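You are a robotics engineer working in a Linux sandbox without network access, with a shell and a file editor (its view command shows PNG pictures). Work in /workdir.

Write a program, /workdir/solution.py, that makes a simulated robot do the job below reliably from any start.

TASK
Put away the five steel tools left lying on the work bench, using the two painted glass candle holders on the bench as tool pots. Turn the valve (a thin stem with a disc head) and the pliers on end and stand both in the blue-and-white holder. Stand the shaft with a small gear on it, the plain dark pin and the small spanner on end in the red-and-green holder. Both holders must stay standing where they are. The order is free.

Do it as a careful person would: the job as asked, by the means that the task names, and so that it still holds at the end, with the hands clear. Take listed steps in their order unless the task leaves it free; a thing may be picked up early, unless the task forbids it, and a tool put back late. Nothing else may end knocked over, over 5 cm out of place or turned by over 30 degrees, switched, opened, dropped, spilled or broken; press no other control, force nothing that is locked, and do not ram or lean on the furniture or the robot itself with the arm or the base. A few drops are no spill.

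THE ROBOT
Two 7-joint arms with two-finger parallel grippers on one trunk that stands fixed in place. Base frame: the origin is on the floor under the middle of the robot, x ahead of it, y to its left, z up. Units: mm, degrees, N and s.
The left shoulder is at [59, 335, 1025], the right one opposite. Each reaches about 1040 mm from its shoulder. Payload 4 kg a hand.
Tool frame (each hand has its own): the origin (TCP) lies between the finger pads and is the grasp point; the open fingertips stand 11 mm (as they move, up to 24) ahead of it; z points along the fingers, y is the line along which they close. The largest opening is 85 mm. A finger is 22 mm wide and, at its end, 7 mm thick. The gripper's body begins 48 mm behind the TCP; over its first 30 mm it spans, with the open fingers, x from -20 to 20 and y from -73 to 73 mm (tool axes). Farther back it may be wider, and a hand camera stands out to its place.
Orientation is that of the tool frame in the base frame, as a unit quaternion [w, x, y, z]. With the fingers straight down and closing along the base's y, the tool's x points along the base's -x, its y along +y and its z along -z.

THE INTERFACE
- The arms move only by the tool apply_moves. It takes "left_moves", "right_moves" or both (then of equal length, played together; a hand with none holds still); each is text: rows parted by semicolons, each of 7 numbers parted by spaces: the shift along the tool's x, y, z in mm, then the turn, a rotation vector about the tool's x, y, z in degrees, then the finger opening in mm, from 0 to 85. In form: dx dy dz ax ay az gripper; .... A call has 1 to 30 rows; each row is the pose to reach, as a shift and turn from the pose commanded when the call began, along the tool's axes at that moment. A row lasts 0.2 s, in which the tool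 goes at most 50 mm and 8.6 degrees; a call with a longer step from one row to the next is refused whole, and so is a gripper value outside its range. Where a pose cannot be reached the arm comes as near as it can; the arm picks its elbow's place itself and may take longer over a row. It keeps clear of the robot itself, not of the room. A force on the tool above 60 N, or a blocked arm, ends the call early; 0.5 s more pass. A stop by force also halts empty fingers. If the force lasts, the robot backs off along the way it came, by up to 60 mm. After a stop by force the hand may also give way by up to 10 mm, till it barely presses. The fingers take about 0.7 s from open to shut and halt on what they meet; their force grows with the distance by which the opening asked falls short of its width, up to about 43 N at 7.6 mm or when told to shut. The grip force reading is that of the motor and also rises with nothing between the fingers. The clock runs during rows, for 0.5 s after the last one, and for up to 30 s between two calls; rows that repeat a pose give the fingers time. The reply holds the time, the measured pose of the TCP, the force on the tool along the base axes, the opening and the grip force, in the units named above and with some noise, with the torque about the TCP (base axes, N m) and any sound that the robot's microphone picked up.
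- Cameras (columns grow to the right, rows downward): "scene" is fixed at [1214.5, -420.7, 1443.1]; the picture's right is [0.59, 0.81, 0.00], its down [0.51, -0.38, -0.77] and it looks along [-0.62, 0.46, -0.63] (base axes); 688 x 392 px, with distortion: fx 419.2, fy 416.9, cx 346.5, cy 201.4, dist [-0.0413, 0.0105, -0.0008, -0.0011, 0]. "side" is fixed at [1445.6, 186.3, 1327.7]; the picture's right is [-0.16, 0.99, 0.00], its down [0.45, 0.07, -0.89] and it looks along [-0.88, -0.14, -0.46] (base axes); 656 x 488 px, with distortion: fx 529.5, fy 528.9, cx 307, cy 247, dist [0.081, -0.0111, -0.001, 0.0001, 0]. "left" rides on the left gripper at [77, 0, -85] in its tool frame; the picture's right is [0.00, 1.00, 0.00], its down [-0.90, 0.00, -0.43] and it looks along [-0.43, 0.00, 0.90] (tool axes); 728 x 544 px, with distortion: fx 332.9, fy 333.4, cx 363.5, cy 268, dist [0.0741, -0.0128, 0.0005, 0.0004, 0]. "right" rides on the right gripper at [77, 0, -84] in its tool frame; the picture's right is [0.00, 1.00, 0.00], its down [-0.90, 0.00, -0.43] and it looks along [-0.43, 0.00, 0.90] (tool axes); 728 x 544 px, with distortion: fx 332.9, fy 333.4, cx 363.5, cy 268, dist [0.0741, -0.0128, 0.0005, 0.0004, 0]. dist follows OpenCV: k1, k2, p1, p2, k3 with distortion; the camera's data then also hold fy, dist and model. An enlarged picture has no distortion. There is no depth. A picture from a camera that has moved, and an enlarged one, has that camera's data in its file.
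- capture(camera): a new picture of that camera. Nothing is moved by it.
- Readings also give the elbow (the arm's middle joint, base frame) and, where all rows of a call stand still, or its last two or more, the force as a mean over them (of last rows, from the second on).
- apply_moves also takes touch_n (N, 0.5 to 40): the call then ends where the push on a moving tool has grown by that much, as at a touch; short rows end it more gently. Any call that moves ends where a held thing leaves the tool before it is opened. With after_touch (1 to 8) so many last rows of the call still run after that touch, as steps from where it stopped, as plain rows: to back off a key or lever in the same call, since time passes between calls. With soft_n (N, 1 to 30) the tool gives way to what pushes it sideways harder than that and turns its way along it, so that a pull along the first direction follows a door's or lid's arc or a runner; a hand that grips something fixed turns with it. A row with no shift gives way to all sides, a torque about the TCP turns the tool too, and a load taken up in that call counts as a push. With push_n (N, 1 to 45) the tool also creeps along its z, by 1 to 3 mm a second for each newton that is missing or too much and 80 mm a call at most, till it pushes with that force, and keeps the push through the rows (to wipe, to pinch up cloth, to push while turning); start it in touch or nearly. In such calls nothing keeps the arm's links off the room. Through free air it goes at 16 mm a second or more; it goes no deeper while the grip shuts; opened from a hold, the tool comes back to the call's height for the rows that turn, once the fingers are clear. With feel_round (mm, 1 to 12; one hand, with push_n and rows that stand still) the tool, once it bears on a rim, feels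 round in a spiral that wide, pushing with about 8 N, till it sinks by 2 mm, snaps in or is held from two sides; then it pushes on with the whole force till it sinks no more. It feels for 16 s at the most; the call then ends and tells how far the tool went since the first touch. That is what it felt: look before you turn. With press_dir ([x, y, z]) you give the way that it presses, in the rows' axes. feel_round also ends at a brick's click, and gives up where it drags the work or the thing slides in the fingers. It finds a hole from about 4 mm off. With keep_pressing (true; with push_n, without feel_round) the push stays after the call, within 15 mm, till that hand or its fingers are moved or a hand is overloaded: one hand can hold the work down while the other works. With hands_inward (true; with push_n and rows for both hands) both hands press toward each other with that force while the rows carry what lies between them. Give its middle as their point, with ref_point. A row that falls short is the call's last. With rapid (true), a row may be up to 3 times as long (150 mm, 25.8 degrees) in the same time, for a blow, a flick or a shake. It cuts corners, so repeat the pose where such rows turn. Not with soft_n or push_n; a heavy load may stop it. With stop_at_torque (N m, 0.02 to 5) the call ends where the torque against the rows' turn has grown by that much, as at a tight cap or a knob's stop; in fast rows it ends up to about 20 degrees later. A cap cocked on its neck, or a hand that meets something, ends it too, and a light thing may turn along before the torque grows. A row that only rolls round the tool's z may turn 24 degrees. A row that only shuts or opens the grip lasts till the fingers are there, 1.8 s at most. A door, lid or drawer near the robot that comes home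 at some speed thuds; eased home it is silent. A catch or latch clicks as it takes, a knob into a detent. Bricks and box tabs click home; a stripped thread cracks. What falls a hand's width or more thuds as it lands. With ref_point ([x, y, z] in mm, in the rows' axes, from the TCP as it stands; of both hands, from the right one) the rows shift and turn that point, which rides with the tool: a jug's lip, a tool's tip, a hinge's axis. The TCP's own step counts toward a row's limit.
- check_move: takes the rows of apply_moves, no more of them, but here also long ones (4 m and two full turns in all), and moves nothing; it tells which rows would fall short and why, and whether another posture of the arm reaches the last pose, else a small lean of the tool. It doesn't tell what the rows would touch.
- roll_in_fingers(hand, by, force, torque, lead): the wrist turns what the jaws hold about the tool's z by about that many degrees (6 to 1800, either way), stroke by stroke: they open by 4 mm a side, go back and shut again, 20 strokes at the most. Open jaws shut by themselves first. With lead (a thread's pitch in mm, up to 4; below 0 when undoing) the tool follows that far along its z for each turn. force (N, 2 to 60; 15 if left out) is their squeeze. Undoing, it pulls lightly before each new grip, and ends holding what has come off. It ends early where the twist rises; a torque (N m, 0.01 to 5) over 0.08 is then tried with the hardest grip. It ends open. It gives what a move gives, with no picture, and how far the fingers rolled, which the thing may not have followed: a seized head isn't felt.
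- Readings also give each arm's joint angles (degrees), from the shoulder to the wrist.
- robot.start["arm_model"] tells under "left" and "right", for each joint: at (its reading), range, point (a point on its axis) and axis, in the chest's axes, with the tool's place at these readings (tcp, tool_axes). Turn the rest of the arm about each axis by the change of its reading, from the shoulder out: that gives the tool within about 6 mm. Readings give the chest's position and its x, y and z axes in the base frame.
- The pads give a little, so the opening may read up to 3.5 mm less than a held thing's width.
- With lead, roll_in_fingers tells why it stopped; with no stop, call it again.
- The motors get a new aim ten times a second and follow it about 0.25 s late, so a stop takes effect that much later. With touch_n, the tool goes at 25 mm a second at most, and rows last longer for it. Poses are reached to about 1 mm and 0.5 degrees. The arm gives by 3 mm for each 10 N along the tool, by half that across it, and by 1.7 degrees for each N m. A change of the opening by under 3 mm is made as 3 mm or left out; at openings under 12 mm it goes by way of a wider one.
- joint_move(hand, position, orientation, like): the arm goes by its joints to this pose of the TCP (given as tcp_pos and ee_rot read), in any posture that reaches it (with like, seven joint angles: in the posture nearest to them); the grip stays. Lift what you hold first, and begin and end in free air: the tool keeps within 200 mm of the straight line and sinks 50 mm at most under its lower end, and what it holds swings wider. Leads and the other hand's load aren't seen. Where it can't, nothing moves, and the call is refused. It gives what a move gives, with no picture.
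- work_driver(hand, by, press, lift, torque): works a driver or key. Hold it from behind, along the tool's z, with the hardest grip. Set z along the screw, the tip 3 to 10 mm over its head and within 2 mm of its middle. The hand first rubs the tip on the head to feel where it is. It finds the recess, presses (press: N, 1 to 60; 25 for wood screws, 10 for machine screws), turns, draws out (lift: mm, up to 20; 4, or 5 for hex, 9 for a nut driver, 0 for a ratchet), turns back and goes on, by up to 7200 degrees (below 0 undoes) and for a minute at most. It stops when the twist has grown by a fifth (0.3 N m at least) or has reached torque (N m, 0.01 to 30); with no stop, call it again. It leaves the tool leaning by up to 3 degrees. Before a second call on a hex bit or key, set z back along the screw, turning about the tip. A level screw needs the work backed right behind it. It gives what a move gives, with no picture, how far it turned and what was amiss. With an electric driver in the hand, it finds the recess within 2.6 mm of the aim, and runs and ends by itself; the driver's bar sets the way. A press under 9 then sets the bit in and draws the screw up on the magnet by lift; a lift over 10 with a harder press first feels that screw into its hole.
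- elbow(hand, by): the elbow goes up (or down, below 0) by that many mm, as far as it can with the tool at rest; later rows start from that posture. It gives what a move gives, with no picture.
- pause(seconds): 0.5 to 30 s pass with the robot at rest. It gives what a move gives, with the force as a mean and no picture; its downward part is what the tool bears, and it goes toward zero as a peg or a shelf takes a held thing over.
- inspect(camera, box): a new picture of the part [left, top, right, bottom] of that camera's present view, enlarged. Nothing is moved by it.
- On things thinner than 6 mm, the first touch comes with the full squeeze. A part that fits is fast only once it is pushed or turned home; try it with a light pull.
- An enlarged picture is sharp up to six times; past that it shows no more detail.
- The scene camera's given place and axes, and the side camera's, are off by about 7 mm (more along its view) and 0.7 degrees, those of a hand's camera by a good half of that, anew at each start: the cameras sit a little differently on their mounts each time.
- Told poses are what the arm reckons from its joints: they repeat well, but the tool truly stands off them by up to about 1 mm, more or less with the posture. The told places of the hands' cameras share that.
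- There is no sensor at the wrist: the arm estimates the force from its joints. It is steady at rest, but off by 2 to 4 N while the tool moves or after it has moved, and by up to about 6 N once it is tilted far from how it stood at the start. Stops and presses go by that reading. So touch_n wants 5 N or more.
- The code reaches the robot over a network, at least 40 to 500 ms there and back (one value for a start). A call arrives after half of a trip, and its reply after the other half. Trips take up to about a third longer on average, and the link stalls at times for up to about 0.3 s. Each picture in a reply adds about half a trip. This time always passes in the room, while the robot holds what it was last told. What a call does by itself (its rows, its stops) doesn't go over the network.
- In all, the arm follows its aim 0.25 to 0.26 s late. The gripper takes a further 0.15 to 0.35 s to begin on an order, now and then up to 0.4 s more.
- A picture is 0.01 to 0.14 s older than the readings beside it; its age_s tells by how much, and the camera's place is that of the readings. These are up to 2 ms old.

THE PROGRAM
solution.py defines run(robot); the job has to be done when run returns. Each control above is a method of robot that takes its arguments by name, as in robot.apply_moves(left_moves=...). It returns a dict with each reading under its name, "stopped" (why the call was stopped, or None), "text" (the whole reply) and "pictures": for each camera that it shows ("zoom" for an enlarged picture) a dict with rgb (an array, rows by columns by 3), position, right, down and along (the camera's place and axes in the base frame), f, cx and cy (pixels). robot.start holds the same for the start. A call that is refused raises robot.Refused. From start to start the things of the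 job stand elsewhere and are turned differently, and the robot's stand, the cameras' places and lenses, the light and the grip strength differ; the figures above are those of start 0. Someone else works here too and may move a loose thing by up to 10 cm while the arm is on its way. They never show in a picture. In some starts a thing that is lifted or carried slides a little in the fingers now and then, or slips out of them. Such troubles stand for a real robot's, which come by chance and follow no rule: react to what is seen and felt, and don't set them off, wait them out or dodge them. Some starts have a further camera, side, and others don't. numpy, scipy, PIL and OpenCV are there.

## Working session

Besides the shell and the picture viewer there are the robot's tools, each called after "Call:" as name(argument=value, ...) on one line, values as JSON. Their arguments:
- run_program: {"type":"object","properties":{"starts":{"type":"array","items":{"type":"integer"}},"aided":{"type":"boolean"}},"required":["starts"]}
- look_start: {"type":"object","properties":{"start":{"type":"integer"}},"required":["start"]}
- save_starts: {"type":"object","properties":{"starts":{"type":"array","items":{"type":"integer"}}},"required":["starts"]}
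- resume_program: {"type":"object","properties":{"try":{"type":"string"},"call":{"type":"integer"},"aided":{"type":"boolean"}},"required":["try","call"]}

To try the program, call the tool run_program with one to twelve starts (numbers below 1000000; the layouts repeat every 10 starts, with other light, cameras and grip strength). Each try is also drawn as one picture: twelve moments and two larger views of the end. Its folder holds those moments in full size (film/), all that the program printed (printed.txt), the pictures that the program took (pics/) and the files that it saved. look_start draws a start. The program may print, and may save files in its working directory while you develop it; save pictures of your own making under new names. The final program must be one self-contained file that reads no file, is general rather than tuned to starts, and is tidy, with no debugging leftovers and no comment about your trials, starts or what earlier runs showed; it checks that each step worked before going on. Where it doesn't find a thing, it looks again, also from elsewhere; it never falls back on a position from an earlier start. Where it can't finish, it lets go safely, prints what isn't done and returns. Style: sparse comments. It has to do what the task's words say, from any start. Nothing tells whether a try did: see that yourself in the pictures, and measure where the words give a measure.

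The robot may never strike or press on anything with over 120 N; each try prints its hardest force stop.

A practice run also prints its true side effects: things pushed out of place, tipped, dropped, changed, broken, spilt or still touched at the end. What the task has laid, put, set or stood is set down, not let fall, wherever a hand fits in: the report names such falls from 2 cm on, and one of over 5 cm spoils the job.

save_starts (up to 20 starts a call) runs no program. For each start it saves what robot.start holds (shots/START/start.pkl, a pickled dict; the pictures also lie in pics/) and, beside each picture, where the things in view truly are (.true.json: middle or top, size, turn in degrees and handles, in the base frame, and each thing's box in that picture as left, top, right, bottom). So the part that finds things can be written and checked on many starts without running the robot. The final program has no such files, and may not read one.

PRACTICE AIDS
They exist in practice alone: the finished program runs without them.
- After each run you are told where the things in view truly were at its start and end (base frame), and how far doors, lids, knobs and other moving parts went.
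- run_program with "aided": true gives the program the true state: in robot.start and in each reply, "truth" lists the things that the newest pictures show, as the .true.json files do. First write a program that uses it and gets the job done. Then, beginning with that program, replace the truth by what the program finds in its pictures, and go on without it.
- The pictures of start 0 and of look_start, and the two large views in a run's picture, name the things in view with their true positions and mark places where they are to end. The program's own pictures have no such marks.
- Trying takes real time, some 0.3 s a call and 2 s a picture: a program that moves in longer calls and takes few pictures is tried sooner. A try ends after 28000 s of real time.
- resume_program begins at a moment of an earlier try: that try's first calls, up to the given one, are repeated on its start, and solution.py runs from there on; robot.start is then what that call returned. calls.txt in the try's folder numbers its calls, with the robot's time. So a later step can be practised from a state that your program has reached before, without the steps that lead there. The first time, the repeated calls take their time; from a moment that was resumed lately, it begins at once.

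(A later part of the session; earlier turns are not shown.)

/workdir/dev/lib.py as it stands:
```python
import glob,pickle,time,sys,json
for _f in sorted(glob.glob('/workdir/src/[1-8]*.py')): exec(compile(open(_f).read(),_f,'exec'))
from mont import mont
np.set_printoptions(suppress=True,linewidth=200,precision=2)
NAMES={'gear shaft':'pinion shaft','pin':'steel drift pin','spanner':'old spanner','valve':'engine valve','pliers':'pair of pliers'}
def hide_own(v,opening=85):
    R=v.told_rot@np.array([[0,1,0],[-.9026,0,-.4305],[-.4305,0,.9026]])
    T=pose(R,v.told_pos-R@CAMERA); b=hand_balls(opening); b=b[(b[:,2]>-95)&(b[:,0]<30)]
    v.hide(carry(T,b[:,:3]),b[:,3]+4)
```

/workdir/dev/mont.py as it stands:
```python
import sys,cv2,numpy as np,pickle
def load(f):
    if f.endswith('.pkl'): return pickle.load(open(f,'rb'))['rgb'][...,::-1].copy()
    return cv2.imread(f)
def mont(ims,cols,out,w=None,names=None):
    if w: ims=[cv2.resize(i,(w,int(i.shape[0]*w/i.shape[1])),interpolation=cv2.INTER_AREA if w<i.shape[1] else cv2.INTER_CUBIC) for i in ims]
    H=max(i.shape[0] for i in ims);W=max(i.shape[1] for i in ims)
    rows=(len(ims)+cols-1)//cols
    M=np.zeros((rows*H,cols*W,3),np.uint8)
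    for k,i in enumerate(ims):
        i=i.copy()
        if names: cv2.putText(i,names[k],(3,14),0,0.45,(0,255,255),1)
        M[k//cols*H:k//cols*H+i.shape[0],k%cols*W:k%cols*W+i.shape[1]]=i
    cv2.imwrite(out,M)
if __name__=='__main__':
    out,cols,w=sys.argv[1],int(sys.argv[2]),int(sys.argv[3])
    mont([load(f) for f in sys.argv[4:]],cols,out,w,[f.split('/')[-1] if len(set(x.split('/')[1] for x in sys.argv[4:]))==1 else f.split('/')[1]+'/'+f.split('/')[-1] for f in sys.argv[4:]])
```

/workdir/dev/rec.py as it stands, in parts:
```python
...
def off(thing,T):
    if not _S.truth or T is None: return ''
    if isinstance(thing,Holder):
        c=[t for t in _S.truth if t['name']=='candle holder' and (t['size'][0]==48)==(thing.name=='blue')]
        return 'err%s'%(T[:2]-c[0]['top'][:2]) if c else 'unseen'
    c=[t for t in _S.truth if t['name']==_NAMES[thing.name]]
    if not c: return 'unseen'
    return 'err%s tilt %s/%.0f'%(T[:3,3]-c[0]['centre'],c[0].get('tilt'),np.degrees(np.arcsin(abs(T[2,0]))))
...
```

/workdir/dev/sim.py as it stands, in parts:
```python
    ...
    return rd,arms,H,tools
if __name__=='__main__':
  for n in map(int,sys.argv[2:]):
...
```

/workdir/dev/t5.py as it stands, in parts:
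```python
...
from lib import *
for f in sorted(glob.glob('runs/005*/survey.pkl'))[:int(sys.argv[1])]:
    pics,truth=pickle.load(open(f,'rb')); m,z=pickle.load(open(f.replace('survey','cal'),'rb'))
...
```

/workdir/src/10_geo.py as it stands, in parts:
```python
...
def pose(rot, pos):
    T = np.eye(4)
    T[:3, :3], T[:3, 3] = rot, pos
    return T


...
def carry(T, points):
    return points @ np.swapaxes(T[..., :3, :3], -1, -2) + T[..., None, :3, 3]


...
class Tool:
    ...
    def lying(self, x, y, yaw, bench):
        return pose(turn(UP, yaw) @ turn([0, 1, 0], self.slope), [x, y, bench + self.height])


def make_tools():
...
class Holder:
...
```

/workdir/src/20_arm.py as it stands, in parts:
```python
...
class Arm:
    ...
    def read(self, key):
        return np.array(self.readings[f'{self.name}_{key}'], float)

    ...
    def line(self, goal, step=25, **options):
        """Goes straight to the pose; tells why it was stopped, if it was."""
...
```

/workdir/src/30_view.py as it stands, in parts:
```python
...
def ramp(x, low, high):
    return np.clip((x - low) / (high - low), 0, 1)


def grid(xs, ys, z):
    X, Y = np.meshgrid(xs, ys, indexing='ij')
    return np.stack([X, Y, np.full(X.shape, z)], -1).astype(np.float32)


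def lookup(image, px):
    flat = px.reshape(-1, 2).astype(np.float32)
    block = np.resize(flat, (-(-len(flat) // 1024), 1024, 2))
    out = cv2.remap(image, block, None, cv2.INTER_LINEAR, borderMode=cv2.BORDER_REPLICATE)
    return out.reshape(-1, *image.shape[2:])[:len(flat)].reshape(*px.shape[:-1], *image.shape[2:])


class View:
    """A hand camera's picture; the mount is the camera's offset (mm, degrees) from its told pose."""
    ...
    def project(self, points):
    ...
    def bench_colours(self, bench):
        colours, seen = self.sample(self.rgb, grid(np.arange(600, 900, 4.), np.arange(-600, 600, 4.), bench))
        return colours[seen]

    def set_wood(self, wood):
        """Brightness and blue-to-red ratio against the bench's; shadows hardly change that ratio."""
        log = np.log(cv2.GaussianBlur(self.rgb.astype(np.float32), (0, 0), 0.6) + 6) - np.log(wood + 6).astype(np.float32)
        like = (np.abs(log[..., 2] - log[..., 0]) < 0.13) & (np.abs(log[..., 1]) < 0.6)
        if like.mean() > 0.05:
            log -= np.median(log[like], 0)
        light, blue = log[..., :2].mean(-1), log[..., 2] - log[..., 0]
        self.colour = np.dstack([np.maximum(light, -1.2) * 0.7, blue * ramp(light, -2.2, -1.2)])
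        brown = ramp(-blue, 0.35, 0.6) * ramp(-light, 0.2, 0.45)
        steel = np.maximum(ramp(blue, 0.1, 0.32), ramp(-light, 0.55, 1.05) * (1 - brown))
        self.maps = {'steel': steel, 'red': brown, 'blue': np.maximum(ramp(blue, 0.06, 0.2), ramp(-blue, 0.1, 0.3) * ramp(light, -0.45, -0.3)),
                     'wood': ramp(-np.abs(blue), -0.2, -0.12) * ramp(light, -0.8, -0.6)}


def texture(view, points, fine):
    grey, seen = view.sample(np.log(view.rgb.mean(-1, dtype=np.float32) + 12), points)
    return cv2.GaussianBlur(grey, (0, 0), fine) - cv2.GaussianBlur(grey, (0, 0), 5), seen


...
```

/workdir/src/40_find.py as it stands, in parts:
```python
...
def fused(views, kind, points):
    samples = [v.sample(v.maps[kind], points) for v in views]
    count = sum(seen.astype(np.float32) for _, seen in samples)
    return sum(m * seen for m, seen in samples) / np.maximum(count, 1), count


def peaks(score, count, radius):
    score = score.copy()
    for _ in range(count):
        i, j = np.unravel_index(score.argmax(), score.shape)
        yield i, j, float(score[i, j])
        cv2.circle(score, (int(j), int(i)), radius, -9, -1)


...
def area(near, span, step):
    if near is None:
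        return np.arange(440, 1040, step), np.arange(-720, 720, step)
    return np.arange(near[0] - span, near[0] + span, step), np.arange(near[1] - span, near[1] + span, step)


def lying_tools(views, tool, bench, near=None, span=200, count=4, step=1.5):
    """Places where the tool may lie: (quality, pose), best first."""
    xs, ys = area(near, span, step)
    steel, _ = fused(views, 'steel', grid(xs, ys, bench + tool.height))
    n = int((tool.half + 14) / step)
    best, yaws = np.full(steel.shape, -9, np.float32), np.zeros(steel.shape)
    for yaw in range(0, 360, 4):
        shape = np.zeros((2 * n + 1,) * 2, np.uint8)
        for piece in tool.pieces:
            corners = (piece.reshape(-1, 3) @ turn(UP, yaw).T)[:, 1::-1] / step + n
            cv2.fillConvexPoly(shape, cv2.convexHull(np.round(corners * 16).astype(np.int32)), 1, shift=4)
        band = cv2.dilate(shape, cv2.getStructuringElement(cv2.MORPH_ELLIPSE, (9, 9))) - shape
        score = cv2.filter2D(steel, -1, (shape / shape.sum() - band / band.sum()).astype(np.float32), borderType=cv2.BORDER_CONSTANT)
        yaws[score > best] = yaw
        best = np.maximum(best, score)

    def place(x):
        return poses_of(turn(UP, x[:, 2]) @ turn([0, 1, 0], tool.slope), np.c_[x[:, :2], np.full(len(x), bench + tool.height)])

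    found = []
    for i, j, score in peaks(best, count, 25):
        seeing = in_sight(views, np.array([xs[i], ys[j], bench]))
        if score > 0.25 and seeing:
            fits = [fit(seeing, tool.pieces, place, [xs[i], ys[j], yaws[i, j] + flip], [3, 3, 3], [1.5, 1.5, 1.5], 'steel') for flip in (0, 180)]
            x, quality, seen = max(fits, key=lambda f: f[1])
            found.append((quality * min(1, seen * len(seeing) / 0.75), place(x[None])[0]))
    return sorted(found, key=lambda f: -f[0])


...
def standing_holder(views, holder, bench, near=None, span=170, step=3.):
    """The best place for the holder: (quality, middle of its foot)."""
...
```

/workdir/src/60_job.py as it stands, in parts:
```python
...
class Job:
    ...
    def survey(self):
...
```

View /workdir/v/a.png

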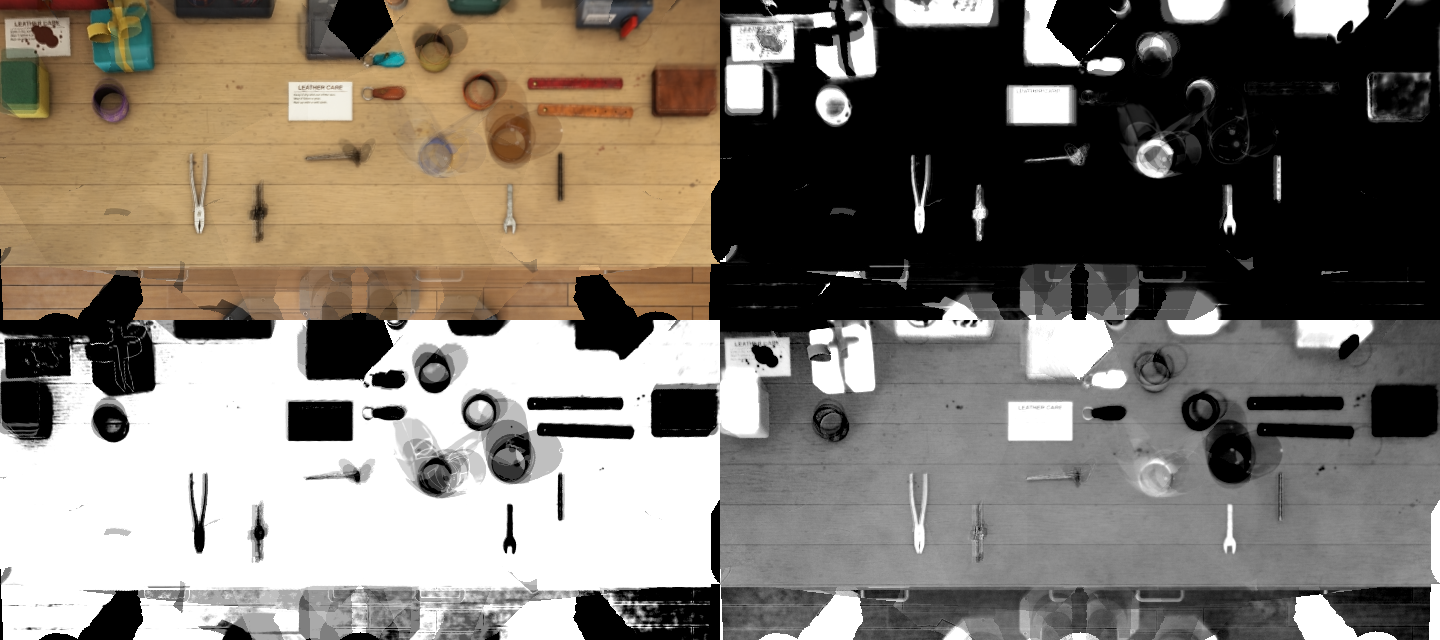

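```bash
cd /workdir && cat > dev/t11.py <<'E'
import sys; sys.path.insert(0,'dev')
from lib import *
def surveys():
    for f in sorted(glob.glob('runs/005*/survey.pkl')):
        pics,truth=pickle.load(open(f,'rb')); m,z=pickle.load(open(f.replace('survey','cal'),'rb'))
        views=[View(p,h,m[h]) for h,p in pics]
        for v in views: hide_own(v)
        wood={h:np.median(np.vstack([v.bench_colours(z) for v in views if v.hand==h]),0) for h in('left','right')}
        for v in views: v.set_wood(wood[v.hand]); v.wood=wood[v.hand]
        T={t['name']:t for t in truth}; tools=make_tools()
        for t in tools:
            c=T[NAMES[t.name]]['centre']; t.pose=t.lying(c[0],c[1]-(3.5 if t.name=='pliers' else 0),92 if t.name=='valve' else 0,z)
        H={('blue' if t['size'][0]==48 else 'red'):np.array([*t['top'][:2],z]) for t in truth if t['name']=='candle holder'}
        yield f,views,z,tools,H
def mask(v,pieces,T):
    m=np.zeros(v.free.shape,np.uint8)
    for p in pieces: cv2.fillConvexPoly(m,cv2.convexHull(np.round(v.project(carry(T,p.reshape(-1,3)))*16).astype(np.int32)),1,shift=4)
    return m
if __name__=='__main__':
    D={}
    for f,views,z,tools,H in surveys():
        for v in views:
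            log=np.log(cv2.GaussianBlur(v.rgb.astype(np.float32),(0,0),0.6)+6)-np.log(v.wood+6).astype(np.float32)
            like=(np.abs(log[...,2]-log[...,0])<0.13)&(np.abs(log[...,1])<0.6); log-=np.median(log[like],0)
            F=np.dstack([log[...,:2].mean(-1),log[...,2]-log[...,0],log[...,1]-log[...,0]])
            for t in tools:
                if v.project(t.pose[None,:3,3]).min()<10: continue
                m=mask(v,t.pieces,t.pose)
                inner=(cv2.erode(m,np.ones((3,3),np.uint8))>0)&(v.free>0)
                ring=(cv2.dilate(m,np.ones((25,25),np.uint8))>0)&(cv2.dilate(m,np.ones((7,7),np.uint8))==0)&(v.free>0)
                D.setdefault(t.name,[]).append(F[inner]); D.setdefault('ring',[]).append(F[ring])
    D={k:np.vstack(x) for k,x in D.items()}; pickle.dump(D,open('/tmp/D.pkl','wb'))
    ims=[];names=[]
    for ch in (1,2):
      for k,x in D.items():
        h=np.histogram2d(-x[:,0],x[:,ch]*(1 if ch==1 else 2),bins=(130,120),range=((-0.6,2.0),(-0.6,0.9)))[0]
        im=cv2.applyColorMap((np.log1p(h)/np.log1p(h.max())*255).astype(np.uint8),cv2.COLORMAP_INFERNO); im=cv2.resize(im,None,fx=2,fy=2,interpolation=0)
        for a in (0,.5,1,1.5): cv2.line(im,(0,int((a+.6)*100)),(240,int((a+.6)*100)),(90,90,90))
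        for a in (-.3,0,.3,.6): cv2.line(im,(int((a+.6)*160),0),(int((a+.6)*160),260),(90,90,90))
        ims.append(im); names.append(k)
    mont(ims,6,'v/a.png',None,names)
E
python3 dev/t11.py
```

```text
(no output)
```

View /workdir/v/a.png

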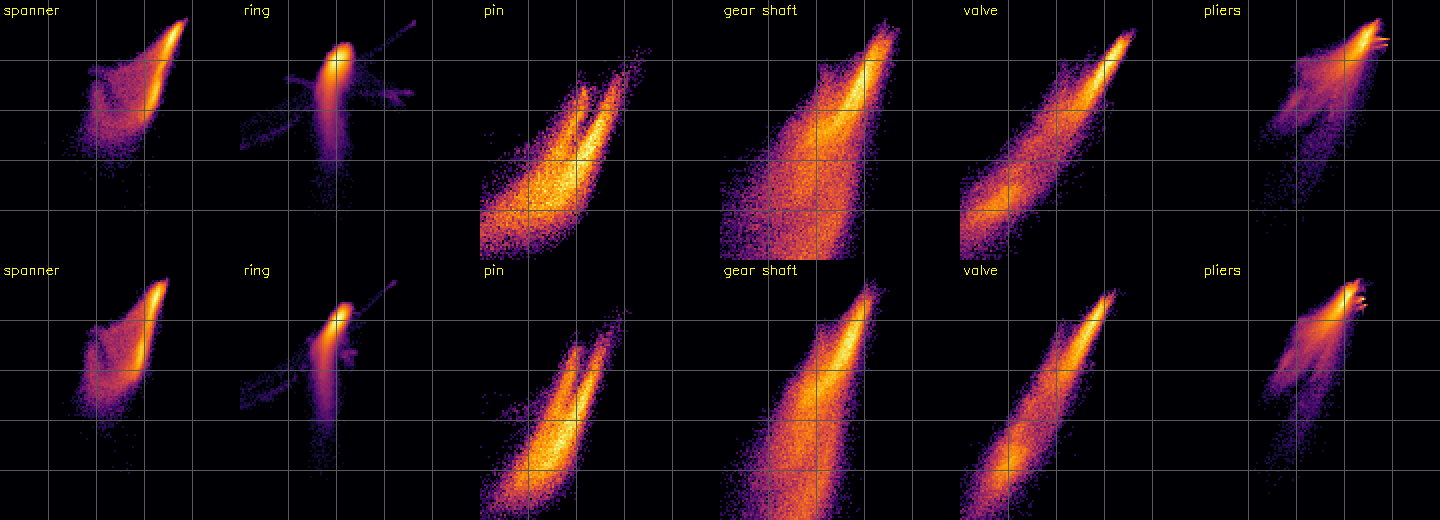

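```bash
cd /workdir && python3 - <<'E'
s=open('src/30_view.py').read()
a=s.index("        light, blue = log[..., :2]"); b=s.index("def texture")
s=s[:a]+'''        light, blue, green = log[..., :2].mean(-1), log[..., 2] - log[..., 0], log[..., 1] - log[..., 0]
        self.colour = np.dstack([np.maximum(light, -1.2) * 0.7, blue * ramp(light, -2.2, -1.2)])
        brown = ramp(0.12 * light - green, 0.06, 0.16) * ramp(-light, 0.15, 0.4)
        dark = ramp(2.5 * np.maximum(blue - 0.03, 0) - light, 0.45, 0.9)
        self.maps = {'steel': np.maximum(ramp(blue, 0.1, 0.3), dark * (1 - brown)), 'red': brown,
                     'blue': np.maximum(ramp(blue, 0.06, 0.2), ramp(-blue, 0.1, 0.3) * ramp(light, -0.45, -0.3)),
                     'wood': ramp(-np.abs(blue), -0.2, -0.12) * ramp(light, -0.8, -0.6) * ramp(-np.abs(green), -0.08, -0.055)}


'''+s[b:]
s=s.replace('"""Brightness and blue-to-red ratio against the bench\'s; shadows hardly change that ratio."""','"""Sorts pixels by brightness and colour ratios against the bench\'s; shadows hardly change the ratios."""')
open('src/30_view.py','w').write(s)

s=open('src/40_find.py').read()
s=s.replace('''def lying_tools(''','''class BenchMap:
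    """How far places are from the bench's edge, and from anything that lay on it."""
    STEP = 4

    def __init__(self, views, bench):
        xs, ys = area(None, 0, self.STEP)
        self.origin = np.array([ys[0], xs[0]])
        wood = (fused(views, 'wood', grid(xs, ys, bench))[0] > 0.7).astype(np.uint8)
        _, labels, stats, _ = cv2.connectedComponentsWithStats(cv2.morphologyEx(wood, cv2.MORPH_OPEN, np.ones((9, 9))))
        top = (labels == 1 + stats[1:, cv2.CC_STAT_AREA].argmax()).astype(np.uint8)
        cv2.fillConvexPoly(top, cv2.convexHull(cv2.findNonZero(top)), 1)
        bare = cv2.medianBlur(wood, 3) & top
        self.top, self.bare = (cv2.distanceTransform(m, cv2.DIST_L2, 5) * self.STEP for m in (top, bare))

    def at(self, image, points):
        return lookup(image, (points[..., 1::-1] - self.origin) / self.STEP)


def lying_tools(''')
s=s.replace("def lying_tools(views, tool, bench, near=None, span=200, count=4, step=1.5):","def lying_tools(views, tool, bench, top, near=None, span=200, count=6, step=1.5):")
s=s.replace("""    steel, _ = fused(views, 'steel', grid(xs, ys, bench + tool.height))
""","""    points = grid(xs, ys, bench + tool.height)
    steel = fused(views, 'steel', points)[0]
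""")
s=s.replace("""    for i, j, score in peaks(best, count, 25):""","""    for i, j, score in peaks(best * (top.at(top.top, points) > 0), count, 25):""")
open('src/40_find.py','w').write(s)
E
cat > dev/t12.py <<'E'
import sys; sys.path.insert(0,'dev')
from t11 import *
ims=[]
for k,(f,views,z,tools,H) in enumerate(surveys()):
    if k%2!=int(sys.argv[1]): continue
    B=BenchMap(views,z); ims.append(np.dstack([np.clip(B.top*3,0,255),np.clip(B.bare*4,0,255),np.clip(B.bare*4,0,255)]).astype(np.uint8)[::-1,::-1])
    out=[]
    for h in (Holder('blue',1),Holder('red',1.05)):
        q,c=standing_holder(views,h,z); out.append('%s %.2f e%.1f'%(h.name,q,np.linalg.norm(c-H[h.name])))
    for t in tools:
        F=lying_tools(views,t,z,B)
        true=[(q,np.linalg.norm(T[:3,3]-t.pose[:3,3])) for q,T in F if np.linalg.norm(T[:3,3]-t.pose[:3,3])<8]
        on=[q for q,T in F if any(np.linalg.norm(T[:3,3]-o.pose[:3,3])<70 for o in tools if o is not t)]
        false=[q for q,T in F if not any(np.linalg.norm(T[:3,3]-o.pose[:3,3])<70 for o in tools)]
        out.append('%s %.2f e%.1f/%.2f/%.2f'%(t.name[:3],*(true[0] if true else (0,0)),max(on+[0]),max(false+[0])))
    print(f[9:16],' | '.join(out),flush=True)
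mont(ims,3,'v/a%s.png'%sys.argv[1])
E
(python3 dev/t12.py 0 > /tmp/a.txt & python3 dev/t12.py 1 > /tmp/b.txt; wait; cat /tmp/a.txt /tmp/b.txt; python3 dev/mont.py v/a.png 1 1080 v/a0.png v/a1.png)
```

```text
start0/ blue 0.58 e0.3 | red 0.77 e1.1 | spa 0.73 e0.9/0.36/0.31 | pin 0.82 e0.7/0.43/0.48 | gea 0.61 e1.7/0.27/0.05 | val 0.71 e1.3/0.33/0.00 | pli 0.69 e0.4/0.19/0.20
start14 blue 0.52 e0.9 | red 0.87 e1.6 | spa 0.76 e1.0/0.43/0.29 | pin 0.88 e0.8/0.47/0.46 | gea 0.61 e2.0/0.25/0.22 | val 0.65 e1.7/0.32/0.15 | pli 0.76 e0.7/0.13/0.20
start16 blue 0.60 e0.5 | red 0.82 e0.8 | spa 0.75 e0.8/0.46/0.37 | pin 0.83 e0.9/0.41/0.45 | gea 0.58 e0.8/0.26/0.22 | val 0.63 e0.2/0.35/0.25 | pli 0.75 e1.0/0.15/0.11
start18 blue 0.55 e0.4 | red 0.78 e1.4 | spa 0.75 e1.0/0.42/0.38 | pin 0.87 e1.1/0.48/0.40 | gea 0.61 e0.8/0.25/0.21 | val 0.69 e0.7/0.35/0.21 | pli 0.69 e1.3/0.17/0.17
start2/ blue 0.53 e0.3 | red 0.74 e1.5 | spa 0.79 e0.8/0.41/0.37 | pin 0.84 e1.2/0.41/0.49 | gea 0.64 e0.7/0.30/0.25 | val 0.65 e1.6/0.41/0.27 | pli 0.75 e0.9/0.13/0.17
start32 blue 0.57 e0.5 | red 0.75 e1.1 | spa 0.76 e1.1/0.37/0.36 | pin 0.88 e1.8/0.44/0.42 | gea 0.62 e1.6/0.29/0.27 | val 0.67 e1.4/0.39/0.00 | pli 0.79 e1.3/0.16/0.18
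start1/ blue 0.58 e1.8 | red 0.78 e2.0 | spa 0.70 e2.0/0.39/0.32 | pin 0.87 e2.3/0.43/0.34 | gea 0.56 e1.6/0.26/0.03 | val 0.60 e2.3/0.30/0.00 | pli 0.73 e2.0/0.16/0.19
start15 blue 0.44 e1.5 | red 0.79 e1.8 | spa 0.70 e1.8/0.35/0.30 | pin 0.82 e2.1/0.43/0.42 | gea 0.46 e1.7/0.25/0.23 | val 0.62 e2.0/0.27/0.14 | pli 0.63 e0.8/0.17/0.12
start17 blue 0.63 e0.4 | red 0.75 e1.3 | spa 0.69 e0.8/0.47/0.35 | pin 0.78 e1.1/0.40/0.41 | gea 0.53 e0.9/0.28/0.15 | val 0.57 e0.2/0.38/0.00 | pli 0.72 e0.7/0.13/0.18
start19 blue 0.47 e1.2 | red 0.81 e1.3 | spa 0.75 e1.0/0.39/0.36 | pin 0.83 e0.7/0.46/0.40 | gea 0.64 e1.7/0.25/0.23 | val 0.71 e1.3/0.34/0.11 | pli 0.70 e1.2/0.18/0.09
start23 blue 0.54 e1.5 | red 0.78 e2.4 | spa 0.77 e1.3/0.45/0.31 | pin 0.76 e1.1/0.47/0.41 | gea 0.66 e1.6/0.26/0.24 | val 0.69 e1.0/0.31/0.28 | pli 0.68 e1.0/0.16/0.10
start47 blue 0.66 e1.0 | red 0.75 e1.0 | spa 0.72 e0.8/0.37/0.34 | pin 0.84 e1.1/0.41/0.35 | gea 0.57 e1.1/0.26/0.21 | val 0.63 e0.3/0.40/0.26 | pli 0.73 e1.0/0.16/0.18
```

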